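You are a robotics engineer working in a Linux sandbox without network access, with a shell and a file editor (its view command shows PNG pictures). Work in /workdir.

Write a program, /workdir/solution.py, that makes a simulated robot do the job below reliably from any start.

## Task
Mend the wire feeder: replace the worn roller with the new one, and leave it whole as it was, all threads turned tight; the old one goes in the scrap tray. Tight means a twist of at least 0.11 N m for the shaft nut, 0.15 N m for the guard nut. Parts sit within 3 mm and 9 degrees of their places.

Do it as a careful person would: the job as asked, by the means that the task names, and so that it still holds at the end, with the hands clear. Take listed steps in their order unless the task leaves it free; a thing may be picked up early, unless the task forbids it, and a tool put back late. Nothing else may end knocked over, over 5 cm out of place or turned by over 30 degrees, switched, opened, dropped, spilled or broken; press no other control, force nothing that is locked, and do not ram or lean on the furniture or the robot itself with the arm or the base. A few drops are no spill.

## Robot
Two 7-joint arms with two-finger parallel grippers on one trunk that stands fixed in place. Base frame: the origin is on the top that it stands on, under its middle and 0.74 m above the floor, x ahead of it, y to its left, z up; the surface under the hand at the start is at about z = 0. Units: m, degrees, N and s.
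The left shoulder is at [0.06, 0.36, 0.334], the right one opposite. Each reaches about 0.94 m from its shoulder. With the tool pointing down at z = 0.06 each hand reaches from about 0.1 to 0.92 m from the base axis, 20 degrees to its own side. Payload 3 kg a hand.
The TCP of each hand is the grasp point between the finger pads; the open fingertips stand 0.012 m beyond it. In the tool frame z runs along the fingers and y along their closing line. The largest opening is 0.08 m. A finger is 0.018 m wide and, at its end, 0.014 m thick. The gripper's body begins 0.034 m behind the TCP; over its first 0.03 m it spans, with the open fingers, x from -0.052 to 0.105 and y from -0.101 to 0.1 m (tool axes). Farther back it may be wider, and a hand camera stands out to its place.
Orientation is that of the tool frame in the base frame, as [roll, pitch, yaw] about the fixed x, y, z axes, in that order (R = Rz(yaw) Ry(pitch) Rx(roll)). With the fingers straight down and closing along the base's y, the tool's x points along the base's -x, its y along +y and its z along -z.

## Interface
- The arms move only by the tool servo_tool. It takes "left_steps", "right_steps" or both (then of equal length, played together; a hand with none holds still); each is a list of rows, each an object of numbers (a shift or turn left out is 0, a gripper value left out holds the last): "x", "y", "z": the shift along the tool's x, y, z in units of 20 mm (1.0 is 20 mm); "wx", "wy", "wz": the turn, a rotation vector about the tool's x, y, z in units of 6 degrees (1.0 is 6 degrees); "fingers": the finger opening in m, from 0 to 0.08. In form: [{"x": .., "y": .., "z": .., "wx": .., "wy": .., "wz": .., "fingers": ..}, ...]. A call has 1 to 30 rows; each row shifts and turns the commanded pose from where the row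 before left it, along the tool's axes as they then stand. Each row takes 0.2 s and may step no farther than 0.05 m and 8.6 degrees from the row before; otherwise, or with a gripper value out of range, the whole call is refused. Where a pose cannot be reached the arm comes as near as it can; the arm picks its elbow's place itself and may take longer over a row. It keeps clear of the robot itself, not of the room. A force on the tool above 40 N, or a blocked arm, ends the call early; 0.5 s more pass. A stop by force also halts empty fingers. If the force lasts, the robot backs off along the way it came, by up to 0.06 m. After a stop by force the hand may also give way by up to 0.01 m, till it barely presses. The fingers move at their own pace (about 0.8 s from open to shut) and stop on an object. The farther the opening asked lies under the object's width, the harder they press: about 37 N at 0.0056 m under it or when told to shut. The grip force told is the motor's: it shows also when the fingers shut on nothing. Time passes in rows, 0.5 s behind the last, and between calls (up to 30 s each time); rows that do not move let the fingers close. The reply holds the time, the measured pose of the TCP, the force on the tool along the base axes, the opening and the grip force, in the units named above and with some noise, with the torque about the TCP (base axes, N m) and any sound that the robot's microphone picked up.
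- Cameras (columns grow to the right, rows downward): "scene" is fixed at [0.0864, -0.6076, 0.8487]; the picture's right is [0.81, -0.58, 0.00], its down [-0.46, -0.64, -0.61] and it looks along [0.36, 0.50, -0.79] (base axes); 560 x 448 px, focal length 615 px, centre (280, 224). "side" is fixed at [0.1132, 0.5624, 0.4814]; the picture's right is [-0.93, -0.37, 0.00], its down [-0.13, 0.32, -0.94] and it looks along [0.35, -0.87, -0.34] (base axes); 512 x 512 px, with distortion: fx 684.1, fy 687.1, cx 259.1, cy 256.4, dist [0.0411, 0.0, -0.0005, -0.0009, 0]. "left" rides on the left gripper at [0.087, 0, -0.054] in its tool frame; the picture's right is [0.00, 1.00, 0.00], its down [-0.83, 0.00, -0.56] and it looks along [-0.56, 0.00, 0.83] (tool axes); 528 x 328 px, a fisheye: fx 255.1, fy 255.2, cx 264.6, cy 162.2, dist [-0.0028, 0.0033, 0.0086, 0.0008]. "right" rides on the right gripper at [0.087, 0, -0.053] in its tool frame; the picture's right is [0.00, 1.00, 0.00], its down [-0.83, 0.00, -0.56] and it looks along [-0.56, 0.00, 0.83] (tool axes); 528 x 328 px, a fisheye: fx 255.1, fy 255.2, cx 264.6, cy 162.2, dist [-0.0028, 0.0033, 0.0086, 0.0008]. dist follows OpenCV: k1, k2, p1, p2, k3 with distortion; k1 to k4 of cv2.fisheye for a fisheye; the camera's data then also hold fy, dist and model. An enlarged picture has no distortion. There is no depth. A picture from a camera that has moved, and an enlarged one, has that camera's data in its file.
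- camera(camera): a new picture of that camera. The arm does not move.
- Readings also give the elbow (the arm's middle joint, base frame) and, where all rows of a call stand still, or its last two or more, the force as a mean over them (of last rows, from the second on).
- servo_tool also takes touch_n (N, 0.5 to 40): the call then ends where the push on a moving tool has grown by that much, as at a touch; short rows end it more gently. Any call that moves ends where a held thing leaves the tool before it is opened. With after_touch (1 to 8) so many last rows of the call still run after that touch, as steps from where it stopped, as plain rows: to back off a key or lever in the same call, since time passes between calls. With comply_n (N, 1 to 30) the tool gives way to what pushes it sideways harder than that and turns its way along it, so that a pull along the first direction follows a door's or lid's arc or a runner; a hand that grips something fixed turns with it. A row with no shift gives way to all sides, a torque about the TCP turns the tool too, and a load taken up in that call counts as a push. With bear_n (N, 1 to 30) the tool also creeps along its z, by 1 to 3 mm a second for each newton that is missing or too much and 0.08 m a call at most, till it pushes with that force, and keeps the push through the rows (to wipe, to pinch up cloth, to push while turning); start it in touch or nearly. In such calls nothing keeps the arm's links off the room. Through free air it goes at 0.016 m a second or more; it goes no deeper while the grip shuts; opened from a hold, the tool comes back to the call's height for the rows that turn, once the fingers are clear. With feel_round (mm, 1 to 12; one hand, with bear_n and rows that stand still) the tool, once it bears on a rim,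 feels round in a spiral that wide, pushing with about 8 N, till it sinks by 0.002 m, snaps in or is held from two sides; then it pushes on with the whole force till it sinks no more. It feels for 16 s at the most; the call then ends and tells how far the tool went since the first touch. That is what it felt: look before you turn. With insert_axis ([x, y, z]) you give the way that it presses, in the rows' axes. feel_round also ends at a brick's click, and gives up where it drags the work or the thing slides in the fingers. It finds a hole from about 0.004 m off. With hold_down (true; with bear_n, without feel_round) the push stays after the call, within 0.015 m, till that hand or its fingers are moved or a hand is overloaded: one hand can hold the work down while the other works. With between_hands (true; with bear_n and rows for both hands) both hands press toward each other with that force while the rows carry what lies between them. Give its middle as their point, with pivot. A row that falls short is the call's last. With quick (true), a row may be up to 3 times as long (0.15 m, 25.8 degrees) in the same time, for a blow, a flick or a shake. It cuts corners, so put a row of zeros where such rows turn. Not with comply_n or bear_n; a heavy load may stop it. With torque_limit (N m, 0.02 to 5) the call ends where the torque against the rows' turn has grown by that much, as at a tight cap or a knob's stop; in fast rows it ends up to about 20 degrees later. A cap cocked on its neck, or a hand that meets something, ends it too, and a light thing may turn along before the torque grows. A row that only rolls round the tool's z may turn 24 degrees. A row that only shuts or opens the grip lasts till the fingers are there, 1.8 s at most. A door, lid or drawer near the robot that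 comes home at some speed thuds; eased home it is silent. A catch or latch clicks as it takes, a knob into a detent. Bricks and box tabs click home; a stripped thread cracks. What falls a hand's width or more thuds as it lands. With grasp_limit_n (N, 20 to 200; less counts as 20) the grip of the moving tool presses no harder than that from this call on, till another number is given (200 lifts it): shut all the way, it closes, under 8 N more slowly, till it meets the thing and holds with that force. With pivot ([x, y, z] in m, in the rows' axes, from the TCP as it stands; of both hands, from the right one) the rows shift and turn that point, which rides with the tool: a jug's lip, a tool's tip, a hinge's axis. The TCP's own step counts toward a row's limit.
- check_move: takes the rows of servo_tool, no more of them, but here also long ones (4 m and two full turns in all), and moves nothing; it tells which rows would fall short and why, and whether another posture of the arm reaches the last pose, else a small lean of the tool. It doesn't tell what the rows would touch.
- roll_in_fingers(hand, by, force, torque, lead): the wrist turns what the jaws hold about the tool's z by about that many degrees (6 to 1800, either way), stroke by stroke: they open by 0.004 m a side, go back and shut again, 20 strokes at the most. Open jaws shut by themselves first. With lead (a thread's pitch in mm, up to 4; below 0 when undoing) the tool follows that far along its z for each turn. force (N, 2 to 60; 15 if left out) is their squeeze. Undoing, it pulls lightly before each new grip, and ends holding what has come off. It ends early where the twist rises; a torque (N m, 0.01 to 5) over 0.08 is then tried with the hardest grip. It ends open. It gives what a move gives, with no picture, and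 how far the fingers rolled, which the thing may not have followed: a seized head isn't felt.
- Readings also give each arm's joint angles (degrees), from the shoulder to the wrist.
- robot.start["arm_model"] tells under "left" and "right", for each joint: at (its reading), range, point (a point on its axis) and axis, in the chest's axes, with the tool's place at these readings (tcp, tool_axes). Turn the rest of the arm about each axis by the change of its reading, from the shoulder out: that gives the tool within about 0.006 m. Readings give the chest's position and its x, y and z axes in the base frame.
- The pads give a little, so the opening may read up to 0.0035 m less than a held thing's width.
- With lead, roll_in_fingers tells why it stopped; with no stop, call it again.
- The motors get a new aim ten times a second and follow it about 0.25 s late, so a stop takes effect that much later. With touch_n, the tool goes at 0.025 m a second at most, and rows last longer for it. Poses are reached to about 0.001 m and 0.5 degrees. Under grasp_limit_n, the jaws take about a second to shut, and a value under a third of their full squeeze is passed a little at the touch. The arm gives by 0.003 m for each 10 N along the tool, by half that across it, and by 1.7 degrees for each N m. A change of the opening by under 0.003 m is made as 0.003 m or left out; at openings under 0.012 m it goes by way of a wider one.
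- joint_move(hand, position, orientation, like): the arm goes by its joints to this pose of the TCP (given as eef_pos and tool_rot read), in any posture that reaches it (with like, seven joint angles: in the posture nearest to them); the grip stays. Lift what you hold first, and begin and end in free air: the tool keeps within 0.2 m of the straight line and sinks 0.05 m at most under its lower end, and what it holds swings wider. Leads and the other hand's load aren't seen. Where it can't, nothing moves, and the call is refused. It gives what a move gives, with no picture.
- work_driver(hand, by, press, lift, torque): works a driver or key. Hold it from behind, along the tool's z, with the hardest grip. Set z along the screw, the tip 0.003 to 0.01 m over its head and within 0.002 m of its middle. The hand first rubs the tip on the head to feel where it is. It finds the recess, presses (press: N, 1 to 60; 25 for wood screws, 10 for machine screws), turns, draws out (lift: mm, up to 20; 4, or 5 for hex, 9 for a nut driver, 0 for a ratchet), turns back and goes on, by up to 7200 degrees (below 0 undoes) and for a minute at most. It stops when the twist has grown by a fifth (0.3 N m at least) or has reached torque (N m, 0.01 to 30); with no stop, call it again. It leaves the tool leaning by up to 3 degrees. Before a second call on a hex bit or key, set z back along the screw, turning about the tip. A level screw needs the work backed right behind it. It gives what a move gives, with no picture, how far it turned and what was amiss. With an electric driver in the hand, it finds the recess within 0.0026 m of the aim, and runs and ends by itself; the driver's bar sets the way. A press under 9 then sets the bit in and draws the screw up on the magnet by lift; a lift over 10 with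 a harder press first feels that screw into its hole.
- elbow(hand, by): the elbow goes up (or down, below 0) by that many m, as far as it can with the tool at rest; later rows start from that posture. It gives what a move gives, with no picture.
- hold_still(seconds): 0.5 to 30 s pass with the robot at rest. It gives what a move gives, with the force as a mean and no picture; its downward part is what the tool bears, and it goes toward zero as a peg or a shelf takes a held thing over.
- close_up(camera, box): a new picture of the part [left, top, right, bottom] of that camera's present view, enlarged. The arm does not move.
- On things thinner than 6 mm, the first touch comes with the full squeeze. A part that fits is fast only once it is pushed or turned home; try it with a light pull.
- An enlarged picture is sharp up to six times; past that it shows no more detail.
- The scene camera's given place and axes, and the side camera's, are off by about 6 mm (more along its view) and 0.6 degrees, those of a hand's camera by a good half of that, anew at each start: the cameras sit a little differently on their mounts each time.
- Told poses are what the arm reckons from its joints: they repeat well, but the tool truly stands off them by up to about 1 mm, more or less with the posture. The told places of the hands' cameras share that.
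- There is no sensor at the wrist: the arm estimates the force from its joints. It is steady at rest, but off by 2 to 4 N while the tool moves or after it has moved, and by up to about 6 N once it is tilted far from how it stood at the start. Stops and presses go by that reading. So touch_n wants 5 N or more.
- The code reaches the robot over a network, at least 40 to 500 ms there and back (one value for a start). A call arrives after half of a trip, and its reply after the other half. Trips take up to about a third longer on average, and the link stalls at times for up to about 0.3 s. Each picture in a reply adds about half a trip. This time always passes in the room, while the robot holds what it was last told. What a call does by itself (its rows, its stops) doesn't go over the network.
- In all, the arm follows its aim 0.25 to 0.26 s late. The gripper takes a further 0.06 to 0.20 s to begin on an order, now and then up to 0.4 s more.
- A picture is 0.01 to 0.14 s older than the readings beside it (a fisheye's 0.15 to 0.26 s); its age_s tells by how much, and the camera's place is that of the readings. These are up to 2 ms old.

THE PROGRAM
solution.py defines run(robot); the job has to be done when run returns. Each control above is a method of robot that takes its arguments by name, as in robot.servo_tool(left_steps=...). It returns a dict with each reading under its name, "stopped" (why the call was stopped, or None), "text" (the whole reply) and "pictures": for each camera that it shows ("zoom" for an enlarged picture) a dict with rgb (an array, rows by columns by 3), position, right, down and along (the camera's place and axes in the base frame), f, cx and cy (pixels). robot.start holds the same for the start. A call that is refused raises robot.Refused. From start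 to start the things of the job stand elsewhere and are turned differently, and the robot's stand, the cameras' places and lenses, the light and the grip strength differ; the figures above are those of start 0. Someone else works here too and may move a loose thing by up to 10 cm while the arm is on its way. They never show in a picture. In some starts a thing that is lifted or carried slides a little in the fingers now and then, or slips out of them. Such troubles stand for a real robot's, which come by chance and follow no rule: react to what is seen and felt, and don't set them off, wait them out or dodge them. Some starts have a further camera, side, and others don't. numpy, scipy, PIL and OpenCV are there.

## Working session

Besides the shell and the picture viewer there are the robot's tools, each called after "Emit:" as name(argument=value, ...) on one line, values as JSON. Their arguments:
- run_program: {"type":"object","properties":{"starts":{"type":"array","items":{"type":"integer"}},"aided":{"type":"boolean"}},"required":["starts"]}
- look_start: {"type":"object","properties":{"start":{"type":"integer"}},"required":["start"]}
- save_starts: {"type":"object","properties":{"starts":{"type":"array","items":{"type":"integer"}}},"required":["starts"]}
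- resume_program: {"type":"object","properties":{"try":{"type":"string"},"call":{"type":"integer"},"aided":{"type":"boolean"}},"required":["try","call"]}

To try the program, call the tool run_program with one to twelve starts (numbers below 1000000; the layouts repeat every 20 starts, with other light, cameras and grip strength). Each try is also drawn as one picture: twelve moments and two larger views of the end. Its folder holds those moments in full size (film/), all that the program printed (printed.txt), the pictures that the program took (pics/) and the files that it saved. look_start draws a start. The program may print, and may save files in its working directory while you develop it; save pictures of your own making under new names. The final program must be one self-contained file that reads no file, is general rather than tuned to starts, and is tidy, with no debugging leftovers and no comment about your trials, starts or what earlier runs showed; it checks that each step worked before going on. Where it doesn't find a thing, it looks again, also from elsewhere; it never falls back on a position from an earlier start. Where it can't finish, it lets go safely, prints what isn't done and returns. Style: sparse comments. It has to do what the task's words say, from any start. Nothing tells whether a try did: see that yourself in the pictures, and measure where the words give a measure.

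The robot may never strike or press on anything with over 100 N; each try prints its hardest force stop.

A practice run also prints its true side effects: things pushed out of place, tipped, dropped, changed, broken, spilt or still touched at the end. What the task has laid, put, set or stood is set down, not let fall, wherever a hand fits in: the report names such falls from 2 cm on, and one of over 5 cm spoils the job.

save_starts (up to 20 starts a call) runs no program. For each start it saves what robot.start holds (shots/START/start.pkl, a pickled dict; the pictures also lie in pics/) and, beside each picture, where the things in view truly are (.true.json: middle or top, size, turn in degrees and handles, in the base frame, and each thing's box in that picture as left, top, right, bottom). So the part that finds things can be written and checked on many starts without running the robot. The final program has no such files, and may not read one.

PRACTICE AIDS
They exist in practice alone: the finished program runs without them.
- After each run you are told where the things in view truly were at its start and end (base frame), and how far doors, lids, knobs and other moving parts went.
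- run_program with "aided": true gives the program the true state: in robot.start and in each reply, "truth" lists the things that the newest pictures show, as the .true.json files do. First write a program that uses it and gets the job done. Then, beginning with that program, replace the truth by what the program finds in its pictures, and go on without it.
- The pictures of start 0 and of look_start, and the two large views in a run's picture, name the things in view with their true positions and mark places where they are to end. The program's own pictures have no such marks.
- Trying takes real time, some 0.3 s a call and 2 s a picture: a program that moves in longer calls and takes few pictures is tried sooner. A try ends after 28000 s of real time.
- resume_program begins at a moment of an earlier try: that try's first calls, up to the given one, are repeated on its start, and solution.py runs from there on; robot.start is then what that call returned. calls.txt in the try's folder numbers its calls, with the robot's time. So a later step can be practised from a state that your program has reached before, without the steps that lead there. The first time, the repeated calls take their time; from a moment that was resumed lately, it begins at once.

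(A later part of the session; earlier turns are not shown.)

```bash
cd /workdir; sed -n 280,345p dev/g_job.py; cat dev/d_part.py
```

```text
                R = facing(yaw, pitch)
                hand = hand_shape(0.0) @ R.T
                z = max(low + 0.002, centre[2] - 0.004) - hand[:, 2].min()
                front = (hand[z + hand[:, 2] < points[:, 2].max() + 0.002] @ d).max()
                p = at(centre + d * (((points - centre) @ d).min() - front - 0.003), z)
                travel = d * (length + 0.003)
                if all(room.gap(p + k * travel + hand, prisms) > 0.001 for k in (0, 0.5, 1)):
                    options.append((40 * crowd + abs(pitch) / 24 + 10 * length, p, R, 0.0, travel))
        return options

    def nudge(self, arm, part):
        """Pushes a part out of a place where the jaws can't get round it; tells whether it could try."""
        plan = 0.28 < apart(part.p, arm.base) < 0.77 and self.choose(arm, self.pushes(part), part)
        if plan:
            p, R, opening, travel = plan
            arm.hover(p, R, fingers=opening)
            arm.go(p + UP * 0.04, R, step=0.02)
            if not arm.creep(p[2], step=0.003):
                arm.go(p + travel, R, step=0.002, touch_n=10)
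            arm.go(arm.aim_p - 0.003 * travel / np.linalg.norm(travel), touch_n=10)
            self.search(part)
        return bool(plan)

    def close_on(self, arm, part):
        arm.grip()
        if not arm.holds(part):
            return False
        p, R = part.p + arm.R[:, 1] * ((arm.p - part.middle()) @ arm.R[:, 1]), part.R
        if len(part.solids) == 1 and R[:, 2] @ arm.R[:, 2] > 0:
            p, R = p + R[:, 2] * part.height, R @ turn('x', 180)
        part.offset, part.twist = arm.R.T @ (p - arm.p), arm.R.T @ R
        part.state, arm.load = 'held', part
        return True

    def pick(self, arm, part):
        """Takes a loose part, following it if it's moved meanwhile; tells whether it was taken."""
        plan = self.choose(self.use(arm), self.grasps(part), part)
        if plan is None:
            if self.nudge(arm, part):
                return False
            raise OutOfReach(f'the {part.name} is out of reach')
        p, R, opening = plan
        arm.hover(p, R, fingers=opening)
        if part.stands():
            was, turned = part.p, heading(part.R)
            if arm.white is None:
                self.balance(arm, [arm.look()])
            self.inspect(arm, part, was, 0.012)
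            if apart(part.p, was) > 0.006 or abs(wrap(heading(part.R) - turned, part.period)) > 2.5:
                return False
            p = p + part.p - was
        way = UP - R[:, 1] * R[2, 1]
        arm.go(p + way * 0.038, R, step=0.02)
        if not part.stands() or self.still_there(arm, part):
            arm.creep(p[2], step=0.004, touch=8, way=way)
            if arm.p[2] < p[2] + 0.003 and self.close_on(arm, part):
                if self.room.off_feeder(p) < 0:
                    self.draw_up(arm, part)
                return True
            arm.grip(opening)
        arm.go(p + way * 0.038, R, step=0.02)
        self.search(part)
        return False

    def set_down(self, arm, part, plan):
        """Lets the held part go once it rests where planned; tells whether it did."""


def drum(radius, lo, hi, x=0.0, y=0.0):
    a = np.radians(np.arange(0, 360, 15))
    return np.array([(x + radius * np.cos(k), y + radius * np.sin(k), z) for k in a for z in (lo, hi)])


def block(x, y, lo, hi):
    return np.array([(i, j, z) for i, j in ((x, y), (-x, y), (-x, -y), (x, -y)) for z in (lo, hi)])


class Part:
    """A part and where it is. Its frame stands at its foot; the jaws pinch it at its waist."""

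    def __init__(self, name, solids, tone, width, waist, seat, tip, plan=None, tight=None, clear=()):
        self.name, self.tone, self.width, self.waist = name, tone, width, waist
        self.opaque, self.solids = solids, [*solids, *clear]
        self.seat, self.tip, self.plan, self.tight = np.array(seat, float), tip, plan, tight
        self.points = np.concatenate(self.solids)
        self.height = self.points[:, 2].max()
        self.radius = apart(self.points, (0, 0)).max()
        self.reach = np.linalg.norm(np.concatenate(solids), axis=1).max()
        self.period = 180 if plan else 90 if name == 'new roller' else 1
        self.sides = None if not plan else (0, 180) if width > plan[1] else (-90, 90)
        self.state, self.p, self.R = 'seated', None, np.eye(3)
        self.offset = self.twist = None

    def placed(self, p, R):
        return [p + solid @ R.T for solid in self.opaque]

    def lift(self, R):
        """How far the foot lies over the lowest point."""
        return 0.0 if R[2, 2] > 0.999 else -(self.points @ R[2]).min()

    def middle(self):
        return self.p + self.R[:, 2] * self.waist

    def lay(self, p, R):
        """Notes a loose part's pose; one that's alike at both ends is taken with its upper end as its top."""
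        if len(self.solids) == 1 and R[2, 2] < 0:
            p, R = p + R[:, 2] * self.height, R @ turn('x', 180)
        self.state, self.p, self.R = 'loose', p, R

    def stands(self):
        return self.state == 'loose' and self.R[2, 2] > 0.99999 and self.p[2] < 0.005

    @cached_property
    def wires(self):
        """Points along all edges, their tangents, and the outward normals of those on a drum's side."""
        out = []
        for solid in self.solids:
            for i, a in enumerate(solid):
                for b, side in ((solid[i - 2], False), (solid[i - 1], True))[:1 + i % 2]:
                    n = int(np.ceil(np.linalg.norm(b - a) / 0.002))
                    radial = at(a - solid.mean(0), 0) * (side and len(solid) > 8)
                    out += [(a + (k + 0.5) * (b - a) / n, (b - a) / n, radial / (apart(radial, (0, 0)) + 1e-9)) for k in range(n)]
        return np.array(out).transpose(1, 0, 2)

    @cached_property
    def outlines(self):
        """For each of the SIGHTS, points and tangents spread evenly over the edges that show."""
        points, tangents, normals = self.wires
        hulls = [ConvexHull(solid).equations for solid in self.opaque]
        out = []
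        for d in SIGHTS:
            shows = np.abs(normals @ d) <= 0.131 * apart(d, (0, 0))
            for faces in hulls:
                rate = faces[:, :3] @ d + 1e-9
                t = -(points @ faces[:, :3].T + faces[:, 3] + 0.0002) / rate
                shows &= t[:, rate > 0].min(1) < np.maximum(t[:, rate < 0].max(1), 0)
            length = np.cumsum(shows * np.linalg.norm(np.cross(tangents, d), axis=1))
            k = np.searchsorted(length, (np.arange(48) + 0.5) / 48 * length[-1])
            out.append((points[k], tangents[k]))
        return np.float32(out).swapaxes(0, 1)


def make_parts():
    roller = [drum(0.019, 0, 0.016)]
    yoke = [block(0.015, 0.035, 0.023, 0.031), drum(0.01, 0.007, 0.016, 0.002),
            drum(0.0055, 0, 0.023, 0.008, 0.026), drum(0.0055, 0, 0.023, 0.008, -0.026)]
    return (
        Part('guard nut', [drum(0.0068, 0, 0.007), drum(0.0118, 0.007, 0.019)], yellow, 0.0235, 0.0138,
             (0, -0.048, 0.099), 0.111, tight=0.15),
        Part('guard', [block(0.007, 0.014, 0.004, 0.022)], black, 0.0133, 0.015,
             (0, 0, 0.095), 0.111, (0.028, 0.06), clear=[block(0.028, 0.06, 0, 0.004)]),
        Part('yoke', yoke, steel, 0.0693, 0.029, (0.027, 0, 0.045), 0.069, (0.015, 0.035)),
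        Part('shaft nut', [drum(0.0068, 0, 0.006), drum(0.0113, 0.006, 0.018)], crimson, 0.0226, 0.013,
             (0, 0, 0.073), 0.083, tight=0.11),
        Part('collar', [drum(0.0078, 0, 0.008)], black, 0.0148, 0.0075, (0, 0, 0.065), 0.083),
        Part('worn roller', roller, rust, 0.0374, 0.013, (0, 0, 0.049), 0.083),
        Part('new roller', roller, steel, 0.0374, 0.013, (0, 0, 0.049), 0.083))


def panel(x0, x1, y, depth, step=0.006):
    xs, ys = (np.linspace(a, b, int(np.ceil((b - a) / step)) + 1) for a, b in ((x0, x1), (-y, y)))
    return np.array([(i, j, -depth) for i in xs for j in ys])


PALM = np.concatenate([
    panel(-0.02, 0.02, 0.102, 0.034), panel(-0.033, 0.033, 0.102, 0.058, 0.011), panel(-0.035, 0.035, 0.102, 0.1, 0.025),
    panel(-0.055, 0, 0.021, 0.045), panel(0.073, 0.108, 0.019, 0.051), panel(-0.055, 0.11, 0.021, 0.066, 0.011),
    drum(0.05, -0.12, -0.16), drum(0.057, -0.2, -0.26)])


@lru_cache
def hand_shape(opening):
    fingers = [(x, way * (opening / 2 + k * np.interp(depth, (0.008, 0.034), (0.0145, 0.027))), -depth)
               for depth in np.arange(-0.012, 0.034, 0.0075) for x in np.linspace(-0.009, 0.009, 5)
               for k in (0, 0.25, 0.5, 0.75, 1) for way in (-1, 1)]
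    return np.concatenate([fingers, PALM])
```

```bash
cd /workdir; cat dev/e_arm.py dev/z_dbg.py dev/y_drop.py dev/t/spots.py
```

```text
def rows_of(poses):
    rows = []
    for (a, A), (b, B) in zip(poses, poses[1:]):
        shift, spin = A.T @ (b - a) / 0.02, Rotation.from_matrix(A.T @ B).as_rotvec(degrees=True) / 6
        rows.append(dict(zip(('x', 'y', 'z', 'wx', 'wy', 'wz'), map(float, [*shift, *spin]))))
    return rows


class Arm:
    def __init__(self, robot, side, room):
        self.robot, self.side, self.room = robot, side, room
        model = robot.start['arm_model'][side]
        chest = np.array(robot.start['chest axes']).T
        self.base = np.array(robot.start['chest position']) + chest @ model['point'][0]
        room.robot_body.append((self.base, (0, 0), 0, 0.1, 0.4))
        self.wrist_middle = np.mean(model['range'][6])
        self.shoulder_sense = np.sign((chest @ model['axis'][0])[2])
        self.wrist_sense = np.sign((chest @ model['axis'][6])[2])
        self.lens = robot.start['pictures'][side]
        self.fix, self.white, self.load = np.zeros(6), None, None
        self.read(robot.start)
        self.sync()

    def read(self, reply):
        get = lambda name: np.array(reply[self.side + '_' + name], float)
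        self.stopped = reply['stopped']
        self.p, self.R = get('eef_pos'), turn('xyz', get('tool_rot'))
        self.force, self.torque = get('ft_force'), get('wrist_torque')
        self.width, self.q = float(get('grip_width')), get('joint angles')

    def sync(self):
        self.aim_p, self.aim_R = self.p.copy(), self.R.copy()

    def bearing(self, p):
        return np.degrees(np.arctan2(p[1] - self.base[1], p[0] - self.base[0]))

    def wrist_for(self, p, R):
        """The last joint's angle at a pose, with the elbow up."""
        return self.wrist_middle + wrap(self.wrist_sense * (heading(R) - self.bearing(p)) - self.wrist_middle)

    def easy_yaw(self, p):
        return self.bearing(p) + self.wrist_sense * self.wrist_middle

    def course(self, start, end, step, rate):
        """Poses along a straight line, turning the way that the wrist has room for."""
        (p0, R0), (p, R) = start, end
        swing = wrap(heading(R) - heading(R0))
        if abs(swing) > 45:
            wrist = self.wrist_sense * (self.wrist_for(p, R) - self.wrist_for(p0, R0))
            swing += 360 * round((wrist + wrap(self.bearing(p) - self.bearing(p0)) - swing) / 360)
        rest = Rotation.from_matrix(R0.T @ turn('z', -swing) @ R).as_rotvec()
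        whole = abs(swing) + np.degrees(np.linalg.norm(rest))
        n = int(max(1, np.ceil(np.linalg.norm(p - p0) / step), np.ceil(whole / rate)))
        return [(p0 + (p - p0) * k, turn('z', swing * k) @ R0 @ Rotation.from_rotvec(rest * k).as_matrix())
                for k in np.linspace(0, 1, n + 1)]

    def reaches(self, *poses):
        way = [(self.aim_p, self.aim_R), *poses]
        rows = [row for a, b in zip(way, way[1:]) for row in rows_of(self.course(a, b, 0.15, 40))]
        return 'fall short' not in self.robot.check_move(**{self.side + '_steps': rows})['text']

    def servo(self, rows, **how):
        self.read(self.robot.servo_tool(**{self.side + '_steps': rows}, **how))
        if self.stopped:
            self.sync()
        self.check_load()

    def check_load(self):
        if self.load and not self.holds(self.load):
            part, self.load = self.load, None
            part.state, part.p = 'lost', self.p + self.R @ part.offset
            self.sync()
            raise Slipped(part)

    def holds(self, part):
        return abs(self.width - part.width) < 0.003

    def go(self, p, R=None, step=0.04, fingers=None, **how):
        end = np.array(p, float), self.aim_R if R is None else R
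        return self.follow(self.course((self.aim_p, self.aim_R), end, step, 8.0), fingers, **how)

    def follow(self, poses, fingers=None, **how):
        """Tells whether the hand got to the last of the poses."""
        rows, (p, R) = rows_of(poses), poses[-1]
        if fingers is not None:
            rows[0]['fingers'] = float(fingers)
        for i in range(0, len(rows), 30):
            self.servo(rows[i:i + 30], **how)
            if self.stopped:
                return False
        if np.linalg.norm(self.p - p) > 0.006 or angle(self.R, R) > 3:
            self.sync()
            return False
        # Half of what a free move misses by is taken for drift of the commanded pose.
        trust = 0.0 if how else 0.5
        self.aim_p = p + trust * (self.p - p)
        self.aim_R = R @ Rotation.from_rotvec(trust * Rotation.from_matrix(R.T @ self.R).as_rotvec()).as_matrix()
        return True

    def creep(self, z, step=0.002, touch=5, way=UP):
        """Down or up to a height or to a touch; tells whether it touched. Only a touch that repeats counts."""
        sense = np.sign(z - self.p[2])
        for _ in range(8):
            was = self.p[2]
            if self.go(self.aim_p + way * (z - self.aim_p[2]) / way[2], step=step, touch_n=touch):
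                return False
            if sense * (self.p[2] - was) < 0.0008:
                break
            step = min(step, 0.002)
        return True

    def rise(self, z=TRAVEL):
        if self.p[2] < z - 0.005:
            self.go(at(self.aim_p, z), step=0.02)

    def detour(self, a, b):
        """A corner that keeps the way between two places off the arm's own base, where that's needed."""
        if apart(a, b) < 0.15 or apart(np.linspace(a, b, 20)[4:-4], self.base).min() > 0.3:
            return []
        return [self.base + turn('z', (self.bearing(a) + self.bearing(b)) / 2) @ [0.39, 0, 0]]

    def hover(self, p, R, fingers=None):
        """Over a place by way of free air, with the elbow up."""
        corners = [*self.detour(self.p, p), p]
        z = self.room.headroom(self.p, *corners)
        self.rise(z)
        there = all(self.go(at(q, max(p[2], z)), R, fingers=fingers) for q in corners)
        if not there or abs(self.q[2]) > 35:
            self.rise(z + 0.05)
            there = self.swing_to(at(p, max(p[2], z + 0.05)), R) or there
        return there and (self.aim_p[2] < max(p[2], TRAVEL) + 0.003 or self.go(at(p, max(p[2], TRAVEL)), R))

    def carry(self, p, R):
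        """Takes the load over a place, no higher than the things on the way call for."""
        part, z = self.load, self.aim_p[2]
        corners = self.room.gates(self.p, p) or self.detour(self.p, p)
        corners = np.array([at(q, z) for q in (self.aim_p, *corners, p)])
        marks = np.cumsum([0, *np.linalg.norm(np.diff(corners, axis=0), axis=1)])
        turns = [S for _, S in self.course((corners[0], self.aim_R), (corners[-1], R), 0.002, 2.0)]
        s = np.linspace(0, marks[-1], len(turns))
        way = np.transpose([np.interp(s, marks, c) for c in corners.T])
        body = np.concatenate([part.wires[0, ::2] * [k, k, 1] for k in (1, 0.66, 0.33)])
        shape = np.r_[hand_shape(part.width), part.offset + body @ part.twist.T]
        points = way[:, None] + shape @ np.swapaxes(turns, 1, 2)
        need = (on_map(self.room.airspace(), points) - points[..., 2]).max(1)
        need[[0, -1]] = np.maximum(need[[0, -1]], (0, p[2] - z))
        way[:, 2] += (need - 1.5 * np.abs(s[:, None] - s)).max(1)
        if way[:, 2].max() > max(TRAVEL + 0.02, p[2], z) + 0.001:
            return self.hover(p, R)
        poses = self.course((self.aim_p, self.aim_R), (way[0], self.aim_R), 0.015, 8.0)
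        for k, (q, S) in enumerate(zip(way, turns)):
            if k == len(way) - 1 or np.linalg.norm(q - poses[-1][0]) > 0.013 or angle(S, poses[-1][1]) > 6:
                poses.append((q, S))
        return self.follow(poses) and abs(self.q[2]) < 50 or self.hover(p, R)

    def swing_to(self, p, R):
        like = [self.shoulder_sense * self.bearing(p), 15, 0, 125, 0, 35, self.wrist_for(p, R)]
        try:
            self.read(self.robot.joint_move(
                hand=self.side, position=p.tolist(), like=[float(a) for a in like],
                orientation=Rotation.from_matrix(R).as_euler('xyz', degrees=True).tolist()))
        except self.robot.Refused:
            return False
        self.sync()
        self.check_load()
        return self.go(p, R)

    def grip(self, opening=0.0):
        if opening:
            self.load = None
        self.servo([{'fingers': float(min(opening, 0.08))}], grasp_limit_n=GRIP)

    def roll(self, by, push=0.0):
        """Pushes along the tool, then turns it clockwise as seen from above."""
        n = int(abs(by) // 24 + 1)
        self.aim_p, self.aim_R = self.aim_p + push * self.aim_R[:, 2], self.aim_R @ turn('z', by)
        self.servo([{'z': push / 0.02}] * bool(push) + [{'wz': float(by) / n / 6}] * n)

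    def wind(self, phase, push=0.0):
        """Rolls to a heading that is counted from the middle of the wrist's range."""
        self.roll(wrap(heading(self.aim_R) - self.easy_yaw(self.p)) - phase, push)

    def wait(self, seconds):
        self.read(self.robot.hold_still(seconds=seconds))
        self.check_load()

    def look(self, target=None, radius=None):
        """A new picture, enlarged around a target where one is given."""
        self.wait(0.5)
        if target is None:
            pic = self.robot.camera(camera=self.side)['pictures'][self.side]
        else:
            d = self.R.T @ (target - self.p) - EYE
            x, y, z = d[1], d @ np.cross(GAZE, [0, 1, 0]), d @ GAZE
            k = self.lens['f'] * np.arctan2(np.hypot(x, y), z) / max(np.hypot(x, y), 1e-9)
            h, w = self.lens['rgb'].shape[:2]
            half = np.clip(self.lens['f'] * np.arctan(radius / np.linalg.norm(d)), 44, h / 2 - 1)
            u, v = np.clip([self.lens['cx'] + k * x, self.lens['cy'] + k * y], half, [w - half, h - half])
            box = [float(a) for a in (u - half, v - half, u + half, v + half)]
            pic = self.robot.close_up(camera=self.side, box=box)['pictures']['zoom']
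        return View(pic, self.R, self.width, self.fix, np.ones(3) if self.white is None else self.white)

    def stand_by(self):
        p, yaw = REST[self.side]
        p, R = np.array(p), facing(yaw)
        if self.load and self.room.off_feeder(self.p) < 0:
            self.carry(self.p + 0.14 * at(p - self.p, 0) / apart(p, self.p), self.aim_R)
        if np.linalg.norm(self.p - p) > 0.01:
            self.hover(p, R)


# ---- development logging
import pickle, traceback, time as _time
_f = open('log.txt', 'w')
LOG, TRUTH, NOW, DEPTH = [], {}, [0.0], [0]
TRUE_NAME = {'guard': 'roller guard', 'yoke': 'pressure yoke', 'collar': 'shaft collar'}
np.set_printoptions(precision=4, suppress=True, linewidth=250)
def P(*a): print('%6.1f' % NOW[0], ' ' * DEPTH[0], *a, file=_f, flush=True)
def mm(v): return (np.asarray(v) * 1000).round(1)
class Spy:
    def __init__(self, robot): self._r = robot; self.start = robot.start; self.Refused = robot.Refused; self.n = 0; self.upd(robot.start)
    def fill(self):
        for side in ('left', 'right'): self.start['pictures'].setdefault(side, dict(f=255.1, cx=264.6, cy=162.2, rgb=np.zeros((328, 528, 3))))
        return self
    def upd(self, r):
        NOW[0] = r.get('time', NOW[0])
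        for t in r.get('truth') or []:
            t['c'] = np.array(t.get('centre', t.get('top'))); t['t'] = NOW[0]; TRUTH[t['name']] = t
    def __getattr__(self, name):
        def call(**kw):
            self.n += 1
            r = getattr(self._r, name)(**kw); self.upd(r)
            if name == 'check_move':
                if 'short' in r['text']: P('   no reach:', r['text'][29:110])
            elif r.get('stopped') and ('as much as was asked' not in r['stopped']): P('   #%d' % self.n, name, 'STOP', r['stopped'][:150])
            return r
        return call
def tr(part):
    t = TRUTH.get(TRUE_NAME.get(part.name, part.name))
    return 'true %s y%s t%s' % (mm(t['c']).astype(int), t['yaw'], t.get('tilt')) if t else 'true ?'
def brief(a):
    if isinstance(a, Part): return a.name
    if isinstance(a, Arm): return a.side[0].upper()
    if isinstance(a, np.ndarray): return 'y%.0f/p%.0f' % (heading(a), pitch_of(a)) if a.ndim == 2 else str(mm(a))
    if isinstance(a, tuple): return '(' + ' '.join(map(brief, a)) + ')'
    if isinstance(a, list): return '[%d]' % len(a)
    if isinstance(a, float): return '%.4f' % a
    return str(a)
def spy(cls, name, enter=False):
    f = getattr(cls, name)
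    def g(self, *a, **k):
        if enter: P('>', name, *map(brief, a), '#%d' % SPY.n)
        DEPTH[0] += 1
        try: r = f(self, *a, **k)
        finally: DEPTH[0] -= 1
        arm = next((x for x in (self, *a) if isinstance(x, Arm)), None); part = next((x for x in a if isinstance(x, Part)), None)
        if not enter or r is not None:
            P(name, *([] if enter else map(brief, a)), '->', brief(r), *(['| tcp', mm(arm.p), 'F', arm.force, 'w', arm.width] if arm and name not in ('choose', 'inspect') else []), *(['| est', mm(part.p), '%.0f t%.0f %s' % (heading(part.R), tilt_of(part.R), part.state), tr(part)] if part and part.p is not None and name != 'choose' else []))
        return r
    setattr(cls, name, g)
for n in ('remove', 'fit', 'fetch', 'search', 'pick', 'slide_on', 'unscrew', 'screw_down', 'scrap', 'park', 'locate', 'nudge'): spy(Job, n, True)
for n in ('measure_feeder', 'inspect', 'choose', 'close_on', 'set_down', 'twist_of', 'height_of', 'still_there', 'draw_up', 'find_tray_again'): spy(Job, n)
spy(Arm, 'creep'); spy(Arm, 'swing_to'); spy(Arm, 'carry')
_look = Arm.look
def look(self, *a):
    v = _look(self, *a)
    pic = dict(v.pic); pic['rgb'] = cv2.imencode('.jpg', pic['rgb'], [1, 95])[1]
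    LOG.append(dict(t=NOW[0], n=SPY.n, pic=pic, R=self.R.copy(), p=self.p.copy(), w=self.width, fix=self.fix.copy(), white=np.ones(3) if self.white is None else self.white.copy(), side=self.side, args=a, truth={k: dict(t) for k, t in TRUTH.items()}))
    return v
Arm.look = look
_roll = Arm.roll
def roll(self, by, first=0.0):
    z = self.p[2]; _roll(self, by, first)
    if abs(by) > 100 and self.width < 0.027: P('roll %d dz %.1f' % (by, (self.p[2] - z) * 1e3), mm(self.p), 'F', self.force, 'Tz', self.torque[2], 'w', self.width, self.q.round().astype(int), *[tr(p) for p in (JOB.guard_nut, JOB.shaft_nut) if apart(JOB.room.on_feeder(p.seat), self.p) < 0.01])
Arm.roll = roll
_cl = Arm.check_load
def check_load(self):
    try: _cl(self)
    except Slipped as e: P('SLIP', e.args[0].name, mm(e.args[0].p)); print('slip', e.args[0].name, 'z%d' % (e.args[0].p[2] * 1e3), end='; '); raise
Arm.check_load = check_load
_fp = fit_pose
def fit_pose(views, part, near, span, relief):
    s, p, R = r = _fp(views, part, near, span, relief)
    P('fit_pose %d views %.2f' % (len(views), s), mm(p + R[:, 2] * part.height / 2), 't%.0f' % tilt_of(R), tr(part)); return r
_se = Job.search
def search(self, part):
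    first = part.p is None; _se(self, part)
    if not first: print('found', part.name, mm(part.p - self.room.shaft).astype(int), 't%.0f' % tilt_of(part.R), end='; ')
Job.search = search
_run, _init, _work = run, Job.__init__, Job.work
def init(self, robot):
    global JOB
    JOB = self; _init(self, robot)
def work(self):
    try: _work(self)
    except Exception: P(traceback.format_exc()); raise
Job.__init__, Job.work = init, work
def run(robot):
    global SPY
    SPY = Spy(robot).fill()
    try: _run(SPY)
    except Exception as e:
        P(traceback.format_exc()); print('CRASH', repr(e), end='')
    finally:
        P('end', mm(JOB.room.shaft) if JOB.room.shaft is not None else None, JOB.room.yaw); pickle.dump(LOG, open('log.pkl', 'wb'))


# ---- development: injected drops
FUSE = dict(t=None, z=None, part=None, left=4, p=0.3, only=None, rng=None)
_servo = Arm.servo
def servo(self, rows, **how):
    F = FUSE
    if F['rng'] is None: F['rng'] = np.random.default_rng(int(SPY.start['pictures']['scene']['rgb'].sum()) if 'scene' in SPY.start['pictures'] else 0)
    if not self.load:
        if F['part'] == self.side: F['part'] = None
    elif F['part'] != self.side and 'z' in rows[-1] and 'x' in rows[-1]:
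        F['part'], F['z'] = self.side, self.p[2]
        ok = F['left'] > 0 and (F['only'] is None or self.load.name in F['only']) and F['rng'].random() < F['p']
        F['t'] = F['rng'].uniform(0.3, 4.5) if ok else None
    if self.load and F['t'] is not None and F['part'] == self.side and 'bear_n' not in how:
        z = self.p[2]
        for k, r in enumerate(rows):
            z += self.R[2] @ [r.get(a, 0) * 0.02 for a in 'xyz']
            if z > F['z'] + 0.012: F['z'] = -1
            if F['z'] < 0: F['t'] -= 0.2
            if F['t'] < 0:
                F['t'] = None; F['left'] -= 1
                rows = [dict(r) for r in rows[:k + 2]]
                rows[k]['fingers'] = min(0.08, self.width + 0.004)
                self.read(self.robot.servo_tool(**{self.side + '_steps': rows}))
                self.sync(); P('INJECT', self.load.name, mm(self.p)); print('inj', end=' ')
                return _servo(self, [{'fingers': 0.0}], grasp_limit_n=GRIP)
        if F['z'] < 0: F['t'] -= 0.6
    return _servo(self, rows, **how)
Arm.servo = servo
import sys, pickle; sys.path.insert(0, '/workdir/dev/t')
from gmap import *
import cv2, time
R = pickle.load(open('/workdir/dev/t/rooms.pkl', 'rb'))
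tiles = []
for s in sorted(R):
    j = Job(Fake()); r = j.room
    for k in 'shaft yaw tray tray_yaw table unknown skyline'.split(): setattr(r, k, R[s][k])
    for p in j.parts[:-1]: j.seated(p)
    j.new.lay(at(R[s]['new'], 0), np.eye(3)); j.yoke.state = 'held'
    arm = j.left; paths = []
    for part in (j.guard_nut, j.guard, j.shaft_nut, j.collar) + ((j.worn,) if s in (1, 2) else ()):
        arm.p = arm.aim_p = part.p + UP * 0.03; arm.R = arm.aim_R = facing(-90)
        part.state = 'held'; part.twist = arm.R.T; part.offset = np.array([0, 0, part.waist + PINCH]); arm.load = part
        def sd(a, pt, plan):
            paths.append([arm.p, *r.gates(arm.p, plan[0]), plan[0]]); pt.lay(at(plan[0], 0), plan[1] @ pt.twist); return True
        j.set_down = sd
        j.park(arm, part, *([j.right] if part is j.worn else []))
    G = grid((0.3, -0.1), 0.33, 0.002, 0)[25:-25]
    h = np.maximum(r.relief(G, None, 0), on_map(r.unknown, G))
    im = cv2.applyColorMap(np.uint8(np.clip(np.sqrt(h / 0.2), 0, 1) * 255), cv2.COLORMAP_VIRIDIS)
    for path in paths: cv2.polylines(im, [np.int32([((q[:2] - G[0, 0, :2]) / 0.002)[::-1] for q in path])], False, (255, 255, 255))
    im = np.ascontiguousarray(im[::-1, ::-1]); cv2.putText(im, str(s), (4, 16), 0, 0.5, (0, 0, 255)); tiles.append(im)
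cv2.imwrite('/workdir/m1.png', np.vstack([np.hstack(tiles[i:i + 5]) for i in range(0, 20, 5)]))
```

```bash
cd /workdir; cat dev/b_view.py dev/c_find.py
```

```text
def tones(rgb):
    """Redness, blueness and brightness of colours that are given against the table's."""
    r, g, b = np.moveaxis(rgb + 0.03, -1, 0)
    return np.log(r / g), np.log(b / g), rgb.mean(-1)


class View:
    """A hand camera's picture; fix is the camera's shift and turn on its mount, in tool axes."""

    def __init__(self, pic, tool, opening, fix, white):
        self.pic, self.tool, self.opening = pic, tool, opening
        self.rgb = (pic['rgb'] / white).astype(np.float32)
        self.mount(fix)

    def mount(self, fix):
        told = np.array([self.pic['right'], self.pic['down'], self.pic['along']]).T
        self.p = np.array(self.pic['position']) + self.tool @ fix[:3]
        self.R = Rotation.from_rotvec(self.tool @ fix[3:]).as_matrix() @ told

    def project(self, points):
        pic = self.pic
        x, y, z = np.moveaxis((points - self.p) @ self.R, -1, 0)
        if pic.get('model') == 'fisheye':
            r = np.hypot(x, y) + 1e-9
            a = np.minimum(np.arctan2(r, z), 1.3)
            k = a * np.polyval([*pic['dist'][::-1], 1], a * a) / r
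        else:
            k = 1 / np.maximum(z, 1e-3)
        return np.stack([pic['cx'] + pic['f'] * k * x, pic['cy'] + pic.get('fy', pic['f']) * k * y], -1)

    def behind_hand(self, points):
        d = (points - self.p) @ self.tool
        hidden = d @ GAZE < 0.52 * np.linalg.norm(d, axis=-1)
        for x in (0.011, -0.011):
            k = (x - EYE[0]) / np.minimum(d[..., 0], -1e-6)
            y, z = np.abs(k * d[..., 1]) - self.opening / 2, EYE[2] + k * d[..., 2]
            hidden |= (z < 0.016) & (y > -0.003) & (y < 0.035) | (z < -0.026)
        return hidden

    def sample(self, points):
        """The colours at a grid of points, and which of the points are in sight."""
        uv = self.project(points).astype(np.float32)
        h, w = self.rgb.shape[:2]
        seen = (uv > 1).all(-1) & (uv < [w - 2, h - 2]).all(-1) & ~self.behind_hand(points)
        return cv2.remap(self.rgb, uv, None, cv2.INTER_LINEAR), seen

    def trace(self, points, normals, reach, tone):
        """Where the tone rises most steeply along each normal, and by how much it does."""
        t = np.linspace(-reach, reach, 61)
        rgb, seen = self.sample(points[:, None] + t[:, None] * normals[:, None])
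        rise = gaussian_filter1d(tone(rgb), 2.0, axis=1, order=1, mode='nearest')
        row, k = np.arange(len(points)), rise[:, 1:-1].argmax(1) + 1
        a, b, c = rise[row, k - 1], rise[row, k], rise[row, k + 1]
        shift = t[k] + (t[1] - t[0]) * np.clip((c - a) / (2 * (2 * b - a - c) + 1e-9), -1, 1)
        return points + shift[:, None] * normals, 5 * b * seen.all(1)

    @cached_property
    def slopes(self):
        """The picture's slopes down and across, without those of soft shadows, in tenths of its grain."""
        image = self.rgb @ np.float32([[1 / 3, 0.4, 0.25], [1 / 3, -0.4, 0.25], [1 / 3, 0, -0.5]])
        fine, broad = (np.array(np.gradient(cv2.GaussianBlur(image, (0, 0), s), axis=(0, 1))) for s in (1.3, 5.2))
        slope = np.hypot(*fine) + 1e-9
        crisp = np.maximum(slope - 0.7 * np.hypot(*broad), 0)
        grain = max(np.percentile(slope.max(-1), 30), 0.001)
        return np.take_along_axis(fine * crisp / slope, crisp.argmax(-1)[None, ..., None], -1)[..., 0] * 10 / grain

    @cached_property
    def edges(self):
        """How many pixels it is to the nearest edge, for each of eight directions."""
        dy, dx = self.slopes
        edge = cv2.Canny(dx.astype(np.int16), dy.astype(np.int16), 22, 40, L2gradient=True) > 0
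        way = np.degrees(np.arctan2(dx, -dy))
        far = np.float32([distance_transform_edt(~edge | (np.abs(wrap(way - 22.5 * k, 180)) > 22)) for k in range(8)])
        far[:, [0, -1]] = far[:, :, [0, -1]] = 1000
        return far

    def misses(self, part, feet, turns):
        """For each of many poses, how far the points of the part's outline lie from edges that run their way."""
        A = (turns.transpose(0, 2, 1) @ self.R).astype(np.float32)
        b = ((feet - self.p) @ self.R).astype(np.float32)[:, None]
        points, tangents = part.outlines[:, (-(A * b).sum(-1) @ SIGHTS.T).argmax(1)] @ A
        points += b
        depth, f = points[..., 2], np.float32(self.pic['f'])
        x, y = points[..., 0] / depth, points[..., 1] / depth
        way = np.arctan2(tangents[..., 1] - y * tangents[..., 2], tangents[..., 0] - x * tangents[..., 2])
        u = np.clip((f * x + (self.pic['cx'] + 0.5)).astype(int), 0, self.rgb.shape[1] - 1)
        v = np.clip((f * y + (self.pic['cy'] + 0.5)).astype(int), 0, self.rgb.shape[0] - 1)
        return self.edges[(way * (8 / np.pi) + 8.5).astype(int) % 8, v, u] * depth / f


def yellow(rgb):
    red, blue, _ = tones(rgb)
    return ramp(-blue, 0.3, 0.6) * ramp(red, 0.62, 0.45) * ramp(red, -0.1, 0.05)


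def green(rgb):
    return ramp(-tones(rgb)[0], 0.15, 0.35)


def crimson(rgb):
    red, blue, _ = tones(rgb)
    return ramp(red + blue, 0.3, 0.7) * ramp(red, 0.2, 0.5)


def rust(rgb):
    red, blue, _ = tones(rgb)
    return ramp(red, 0.15, 0.35) * ramp(blue, -0.7, -0.5)


def black(rgb):
    """Dark, or slate blue where it mirrors the light."""
    red, blue, light = tones(rgb)
    dark = ramp(light + 0.5 * np.maximum(np.abs(red), -blue), 0.48, 0.28)
    return np.maximum(dark, ramp(blue, 0.05, 0.13) * ramp(light, 1.15, 0.95))


def steel(rgb):
    red, blue, light = tones(rgb)
    return ramp(blue, 0.04, 0.12) * ramp(light, 0.42, 0.62)


def grey(rgb):
    red, blue, _ = tones(rgb)
    return ramp(np.maximum(np.abs(red), -blue), 0.3, 0.15)


def blend(views, points, tone, unseen=0.0):
    total, count = 0.0, 0
    for view in views:
        rgb, seen = view.sample(points)
        total, count = total + tone(rgb) * seen, count + seen
    return np.where(count > 0, total / np.maximum(count, 1), unseen).astype(np.float32)


def share(mask):
    return (mask / max(mask.sum(), 1)).astype(np.float32)


def best_match(image, points, stencils, allowed=1.0):
    """Score, place and key of the best among (key, stencil) pairs."""
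    best = (-np.inf, None, None)
    for key, stencil in stencils:
        score = cv2.filter2D(image, -1, stencil, borderType=cv2.BORDER_CONSTANT) * allowed
        cell = np.unravel_index(score.argmax(), score.shape)
        if score[cell] > best[0]:
            best = (float(score[cell]), points[cell], key)
    return best


def find_feeder(views):
    """Score, foot of the shaft and heading of the feeder, roughly."""
    points, local = grid(WORK, 0.42, 0.004, DECK), grid((0, 0), 0.2, 0.004, 0)

    def stencil(yaw):
        q = local @ turn('z', yaw)
        box, deck = slab(q, *CASE), slab(q, *PLATE)
        spool = np.linalg.norm(q[..., :2] - SPOOL, axis=-1)
        frame = (box < 0) & (deck > 0) & (spool > 0.055)
        return share(frame) - 0.5 * share(deck < 0) - 0.25 * share(spool < 0.035) - 0.25 * share((box > 0) & (box < 0.025))

    image = blend(views, points, yellow)
    yaw = best_match(image, points, ((a, stencil(a)) for a in range(-180, 180, 6)))[2]
    score, p, yaw = best_match(image, points, ((a, stencil(a)) for a in range(yaw - 5, yaw + 6)))
    return score, at(p, 0), yaw


def fit_deck(views, shaft, yaw, fix):
    """Fits the feeder's place and the camera's mount to the deck's edges; gives the share that fits."""
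    centre, half = np.array(PLATE[0]), np.array(PLATE[1])
    normals = np.repeat([[1, 0], [-1, 0], [0, 1], [0, -1]], 24, axis=0)
    along = np.tile(np.linspace(-0.9, 0.9, 24), 4)[:, None] * normals[:, ::-1]
    rim = np.c_[centre + half * (normals + along), np.full(96, DECK)]
    normals = np.c_[normals, np.zeros(96)]
    x = np.r_[shaft[:2], np.radians(yaw), fix]
    pose = lambda x: (at(x, 0), turn('z', np.degrees(x[2])))

    def misses(x):
        p, R = pose(x)
        out = []
        for view, rays, used in sights:
            view.mount(x[3:])
            d = rays @ view.R.T
            hit = view.p + d * ((DECK - view.p[2]) / d[:, 2:])
            out.append((((hit - p) @ R - rim[used]) * normals[used]).sum(1))
        return np.concatenate(out)

    for reach, noise in ((0.011, 0.004), (0.008, 0.002), (0.005, 0.0007), (0.003, 0.0003)):
        p, R = pose(x)
        sights = []
        for view in views:
            view.mount(x[3:])
            found, step = view.trace(p + rim @ R.T, normals @ R.T, reach, lambda c: c[..., 1] - c[..., 2] / 1.17)
            used = step > 0.04
            sights.append((view, ((found - view.p) @ view.R)[used], used))
        soften = lambda e: np.sign(e) * np.sqrt(np.log1p(e * e))
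        prior = [0.003] * 3 + [0.006] * 3
        x = least_squares(lambda x: np.r_[0.5 * soften(misses(x) / noise), x[3:] / prior], x, x_scale=0.001).x
    return (np.abs(misses(x)) < 0.001).sum() / (96 * len(views)), at(x, 0), np.degrees(x[2]), x[3:]


def find_tray(views, near, span):
    points, local = grid(near, span + 0.08, 0.002, 0.022), grid((0, 0), 0.09, 0.002, 0)

    def stencil(yaw):
        d = slab(local, (0, 0), TRAY, yaw)
        return share(d < 0) - 0.5 * share((d > 0) & (d < 0.015))

    score, p, yaw = best_match(blend(views, points, green, 0.3), points, ((a, stencil(a)) for a in range(0, 180, 4)))
    return score, at(p, 0), yaw


def table_map(views):
    """Which cells of the map show bare table in at least one of the views."""
    bare = np.zeros(MAP.shape[:2], np.uint8)
    for view in views:
        rgb, seen = view.sample(MAP)
        red, blue, light = tones(cv2.GaussianBlur(rgb, (0, 0), 1.0))
        plain = seen & (np.abs(red) < 0.07) & (blue < 0.07) & (blue > -0.12) & (light > 0.45)
        bare |= cv2.morphologyEx(plain.astype(np.uint8), cv2.MORPH_OPEN, np.ones((5, 5), np.uint8))
    _, labels, stats, _ = cv2.connectedComponentsWithStats(bare, connectivity=4)
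    return labels == 1 + stats[1:, cv2.CC_STAT_AREA].argmax()


def change_map(before, after):
    """How thickly new edges lie in each cell of the map."""
    points, total, count = MAP + UP * 0.012, 0.0, 0
    for old, new in zip(before, after):
        fresh = np.hypot(*new.slopes) > 25 + 1.4 * cv2.dilate(np.hypot(*old.slopes), np.ones((5, 5)))
        fresh = cv2.GaussianBlur(np.float32(fresh), (0, 0), 2)
        seen = new.sample(points)[1]
        total, count = total + seen * cv2.remap(fresh, np.float32(new.project(points)), None, cv2.INTER_LINEAR), count + seen
    return cv2.GaussianBlur(total / np.maximum(count, 1) ** 0.7, (0, 0), 1.8)


def shadow(view, solids, centre, half, res):
    """Which cells of a level grid the solids cover, as the view sees them."""
    n = round(half / res)
    mask = np.zeros((2 * n + 1, 2 * n + 1), np.uint8)
    for solid in solids:
        q = view.p + (solid - view.p) * ((centre[2] - view.p[2]) / (solid[:, 2:] - view.p[2]))
        corners = np.round(((q - centre)[:, 1::-1] / res + n) * 16).astype(np.int32)
        cv2.fillConvexPoly(mask, cv2.convexHull(corners), 1, shift=4)
    return mask > 0


def match_outline(view, part, near, span, turns, res, allowed=None):
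    """Score, foot and turn of the part's outline where it fits best, resting at near's height."""
    centre = near + UP * part.height / 2
    half = part.reach + 0.006
    points = grid(centre, span + half, res, centre[2])

    def stencil(R):
        mask = shadow(view, part.placed(near + UP * part.lift(R), R), centre, half, res)
        return share(mask) - share(~mask & (distance_transform_edt(~mask) * res < 0.003))

    allowed = (apart(points, near) <= span) & (True if allowed is None else allowed(points))
    image = blend([view], points, part.tone, 0.4)
    score, p, R = best_match(image, points, ((R, stencil(R)) for R in turns), allowed)
    return score, at(p, near[2] + part.lift(R)), R


def match_square(view, top, span):
    """Contrast, middle and heading of a roller's square hole."""
    points, local = grid(top, span + 0.012, 0.0002, top[2]), grid((0, 0), 0.011, 0.0002, 0)

    def stencil(yaw):
        d = slab(local, (0, 0), (0.0045, 0.0045), yaw)
        return share((d < 0) & (d > -0.0025)) - share((d > 0) & (d < 0.0025))

    image = blend([view], points, lambda rgb: -np.log(rgb.mean(-1) + 0.1))
    level = np.median(image[apart(points, top) < 0.015])
    image = ramp(image - level, 0.1, 0.45).astype(np.float32)
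    allowed = apart(points, top) <= span
    yaw = best_match(image, points, ((a, stencil(a)) for a in range(0, 90, 6)), allowed)[2]
    return best_match(image, points, ((a, stencil(a)) for a in range(yaw - 5, yaw + 6)), allowed)


def fit_pose(views, part, near, span, relief):
    """Score, foot and turn of the part, lying any way round, where its edges fit those in the views best."""
    rng = np.random.default_rng(0)
    middle = UP * part.height / 2
    corners = np.concatenate([s if len(s) == 8 else s.reshape(-1, 2, 3)[::3].reshape(-1, 3) for s in part.solids]) - middle
    body, size = np.r_[corners, corners / 2], np.linalg.norm(corners, axis=1).max()
    ground = grid(near, span + size + 0.02, 0.001, 0)
    heights = relief(ground)

    def score(c, R, slack):
        fit = np.mean([1 - np.minimum(view.misses(part, c - R @ middle, R) / slack, 1) ** 2 for view in views], axis=(0, 2))
        points = c[:, None] + body @ R.transpose(0, 2, 1)
        sunk = on_map(heights, points, ground[0, 0], 0.001) - points[..., 2]
        afloat = ramp(-sunk.max(1), 0.002, 0.006) * (c[:, 2] < DECK)
        return fit - 1.5 * ramp(sunk, 0.001, slack + 0.004).mean(1) - 0.2 * afloat

    n = int(60000 * max(1.0, span / 0.02) ** 1.6)
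    c, R = near + rng.uniform(-span, span, (n, 3)), Rotation.from_quat(rng.normal(size=(n, 4))).as_matrix()
    R[::8] = turn('z', rng.uniform(0, 360, (len(R[::8]), 1)))
    floor = np.minimum(on_map(heights, c, ground[0, 0], 0.001), DECK)
    c[:, 2] = floor - (R[:, 2] @ corners.T).min(1) + np.maximum(0, rng.uniform(-1, 1, n)) * (0.01 + 1.2 * floor)
    for slack, n in ((0.005, 3000), (0.004, 1500), (0.003, 600), (0.002, 200), (0.0013, 80), (0.001, 30)):
        s = np.concatenate([score(c[i:i + 3000], R[i:i + 3000], slack) for i in range(0, len(c), 3000)])
        best = np.argsort(-s)[:n]
        c, R, s = c[best], R[best], s[best]
        for _ in range(12 if n > 500 else 40):
            shift, swing = slack * rng.uniform(0.1, 0.6, (n, 1)) * rng.normal(size=(2, n, 3))
            c2, R2 = c + shift, Rotation.from_rotvec(1.5 * swing / size).as_matrix() @ R
            s2 = score(c2, R2, slack)
            gain = s2 > s
            c[gain], R[gain], s[gain] = c2[gain], R2[gain], s2[gain]
    k = s.argmax()
    return s[k], c[k] - R[k] @ middle, R[k]
```

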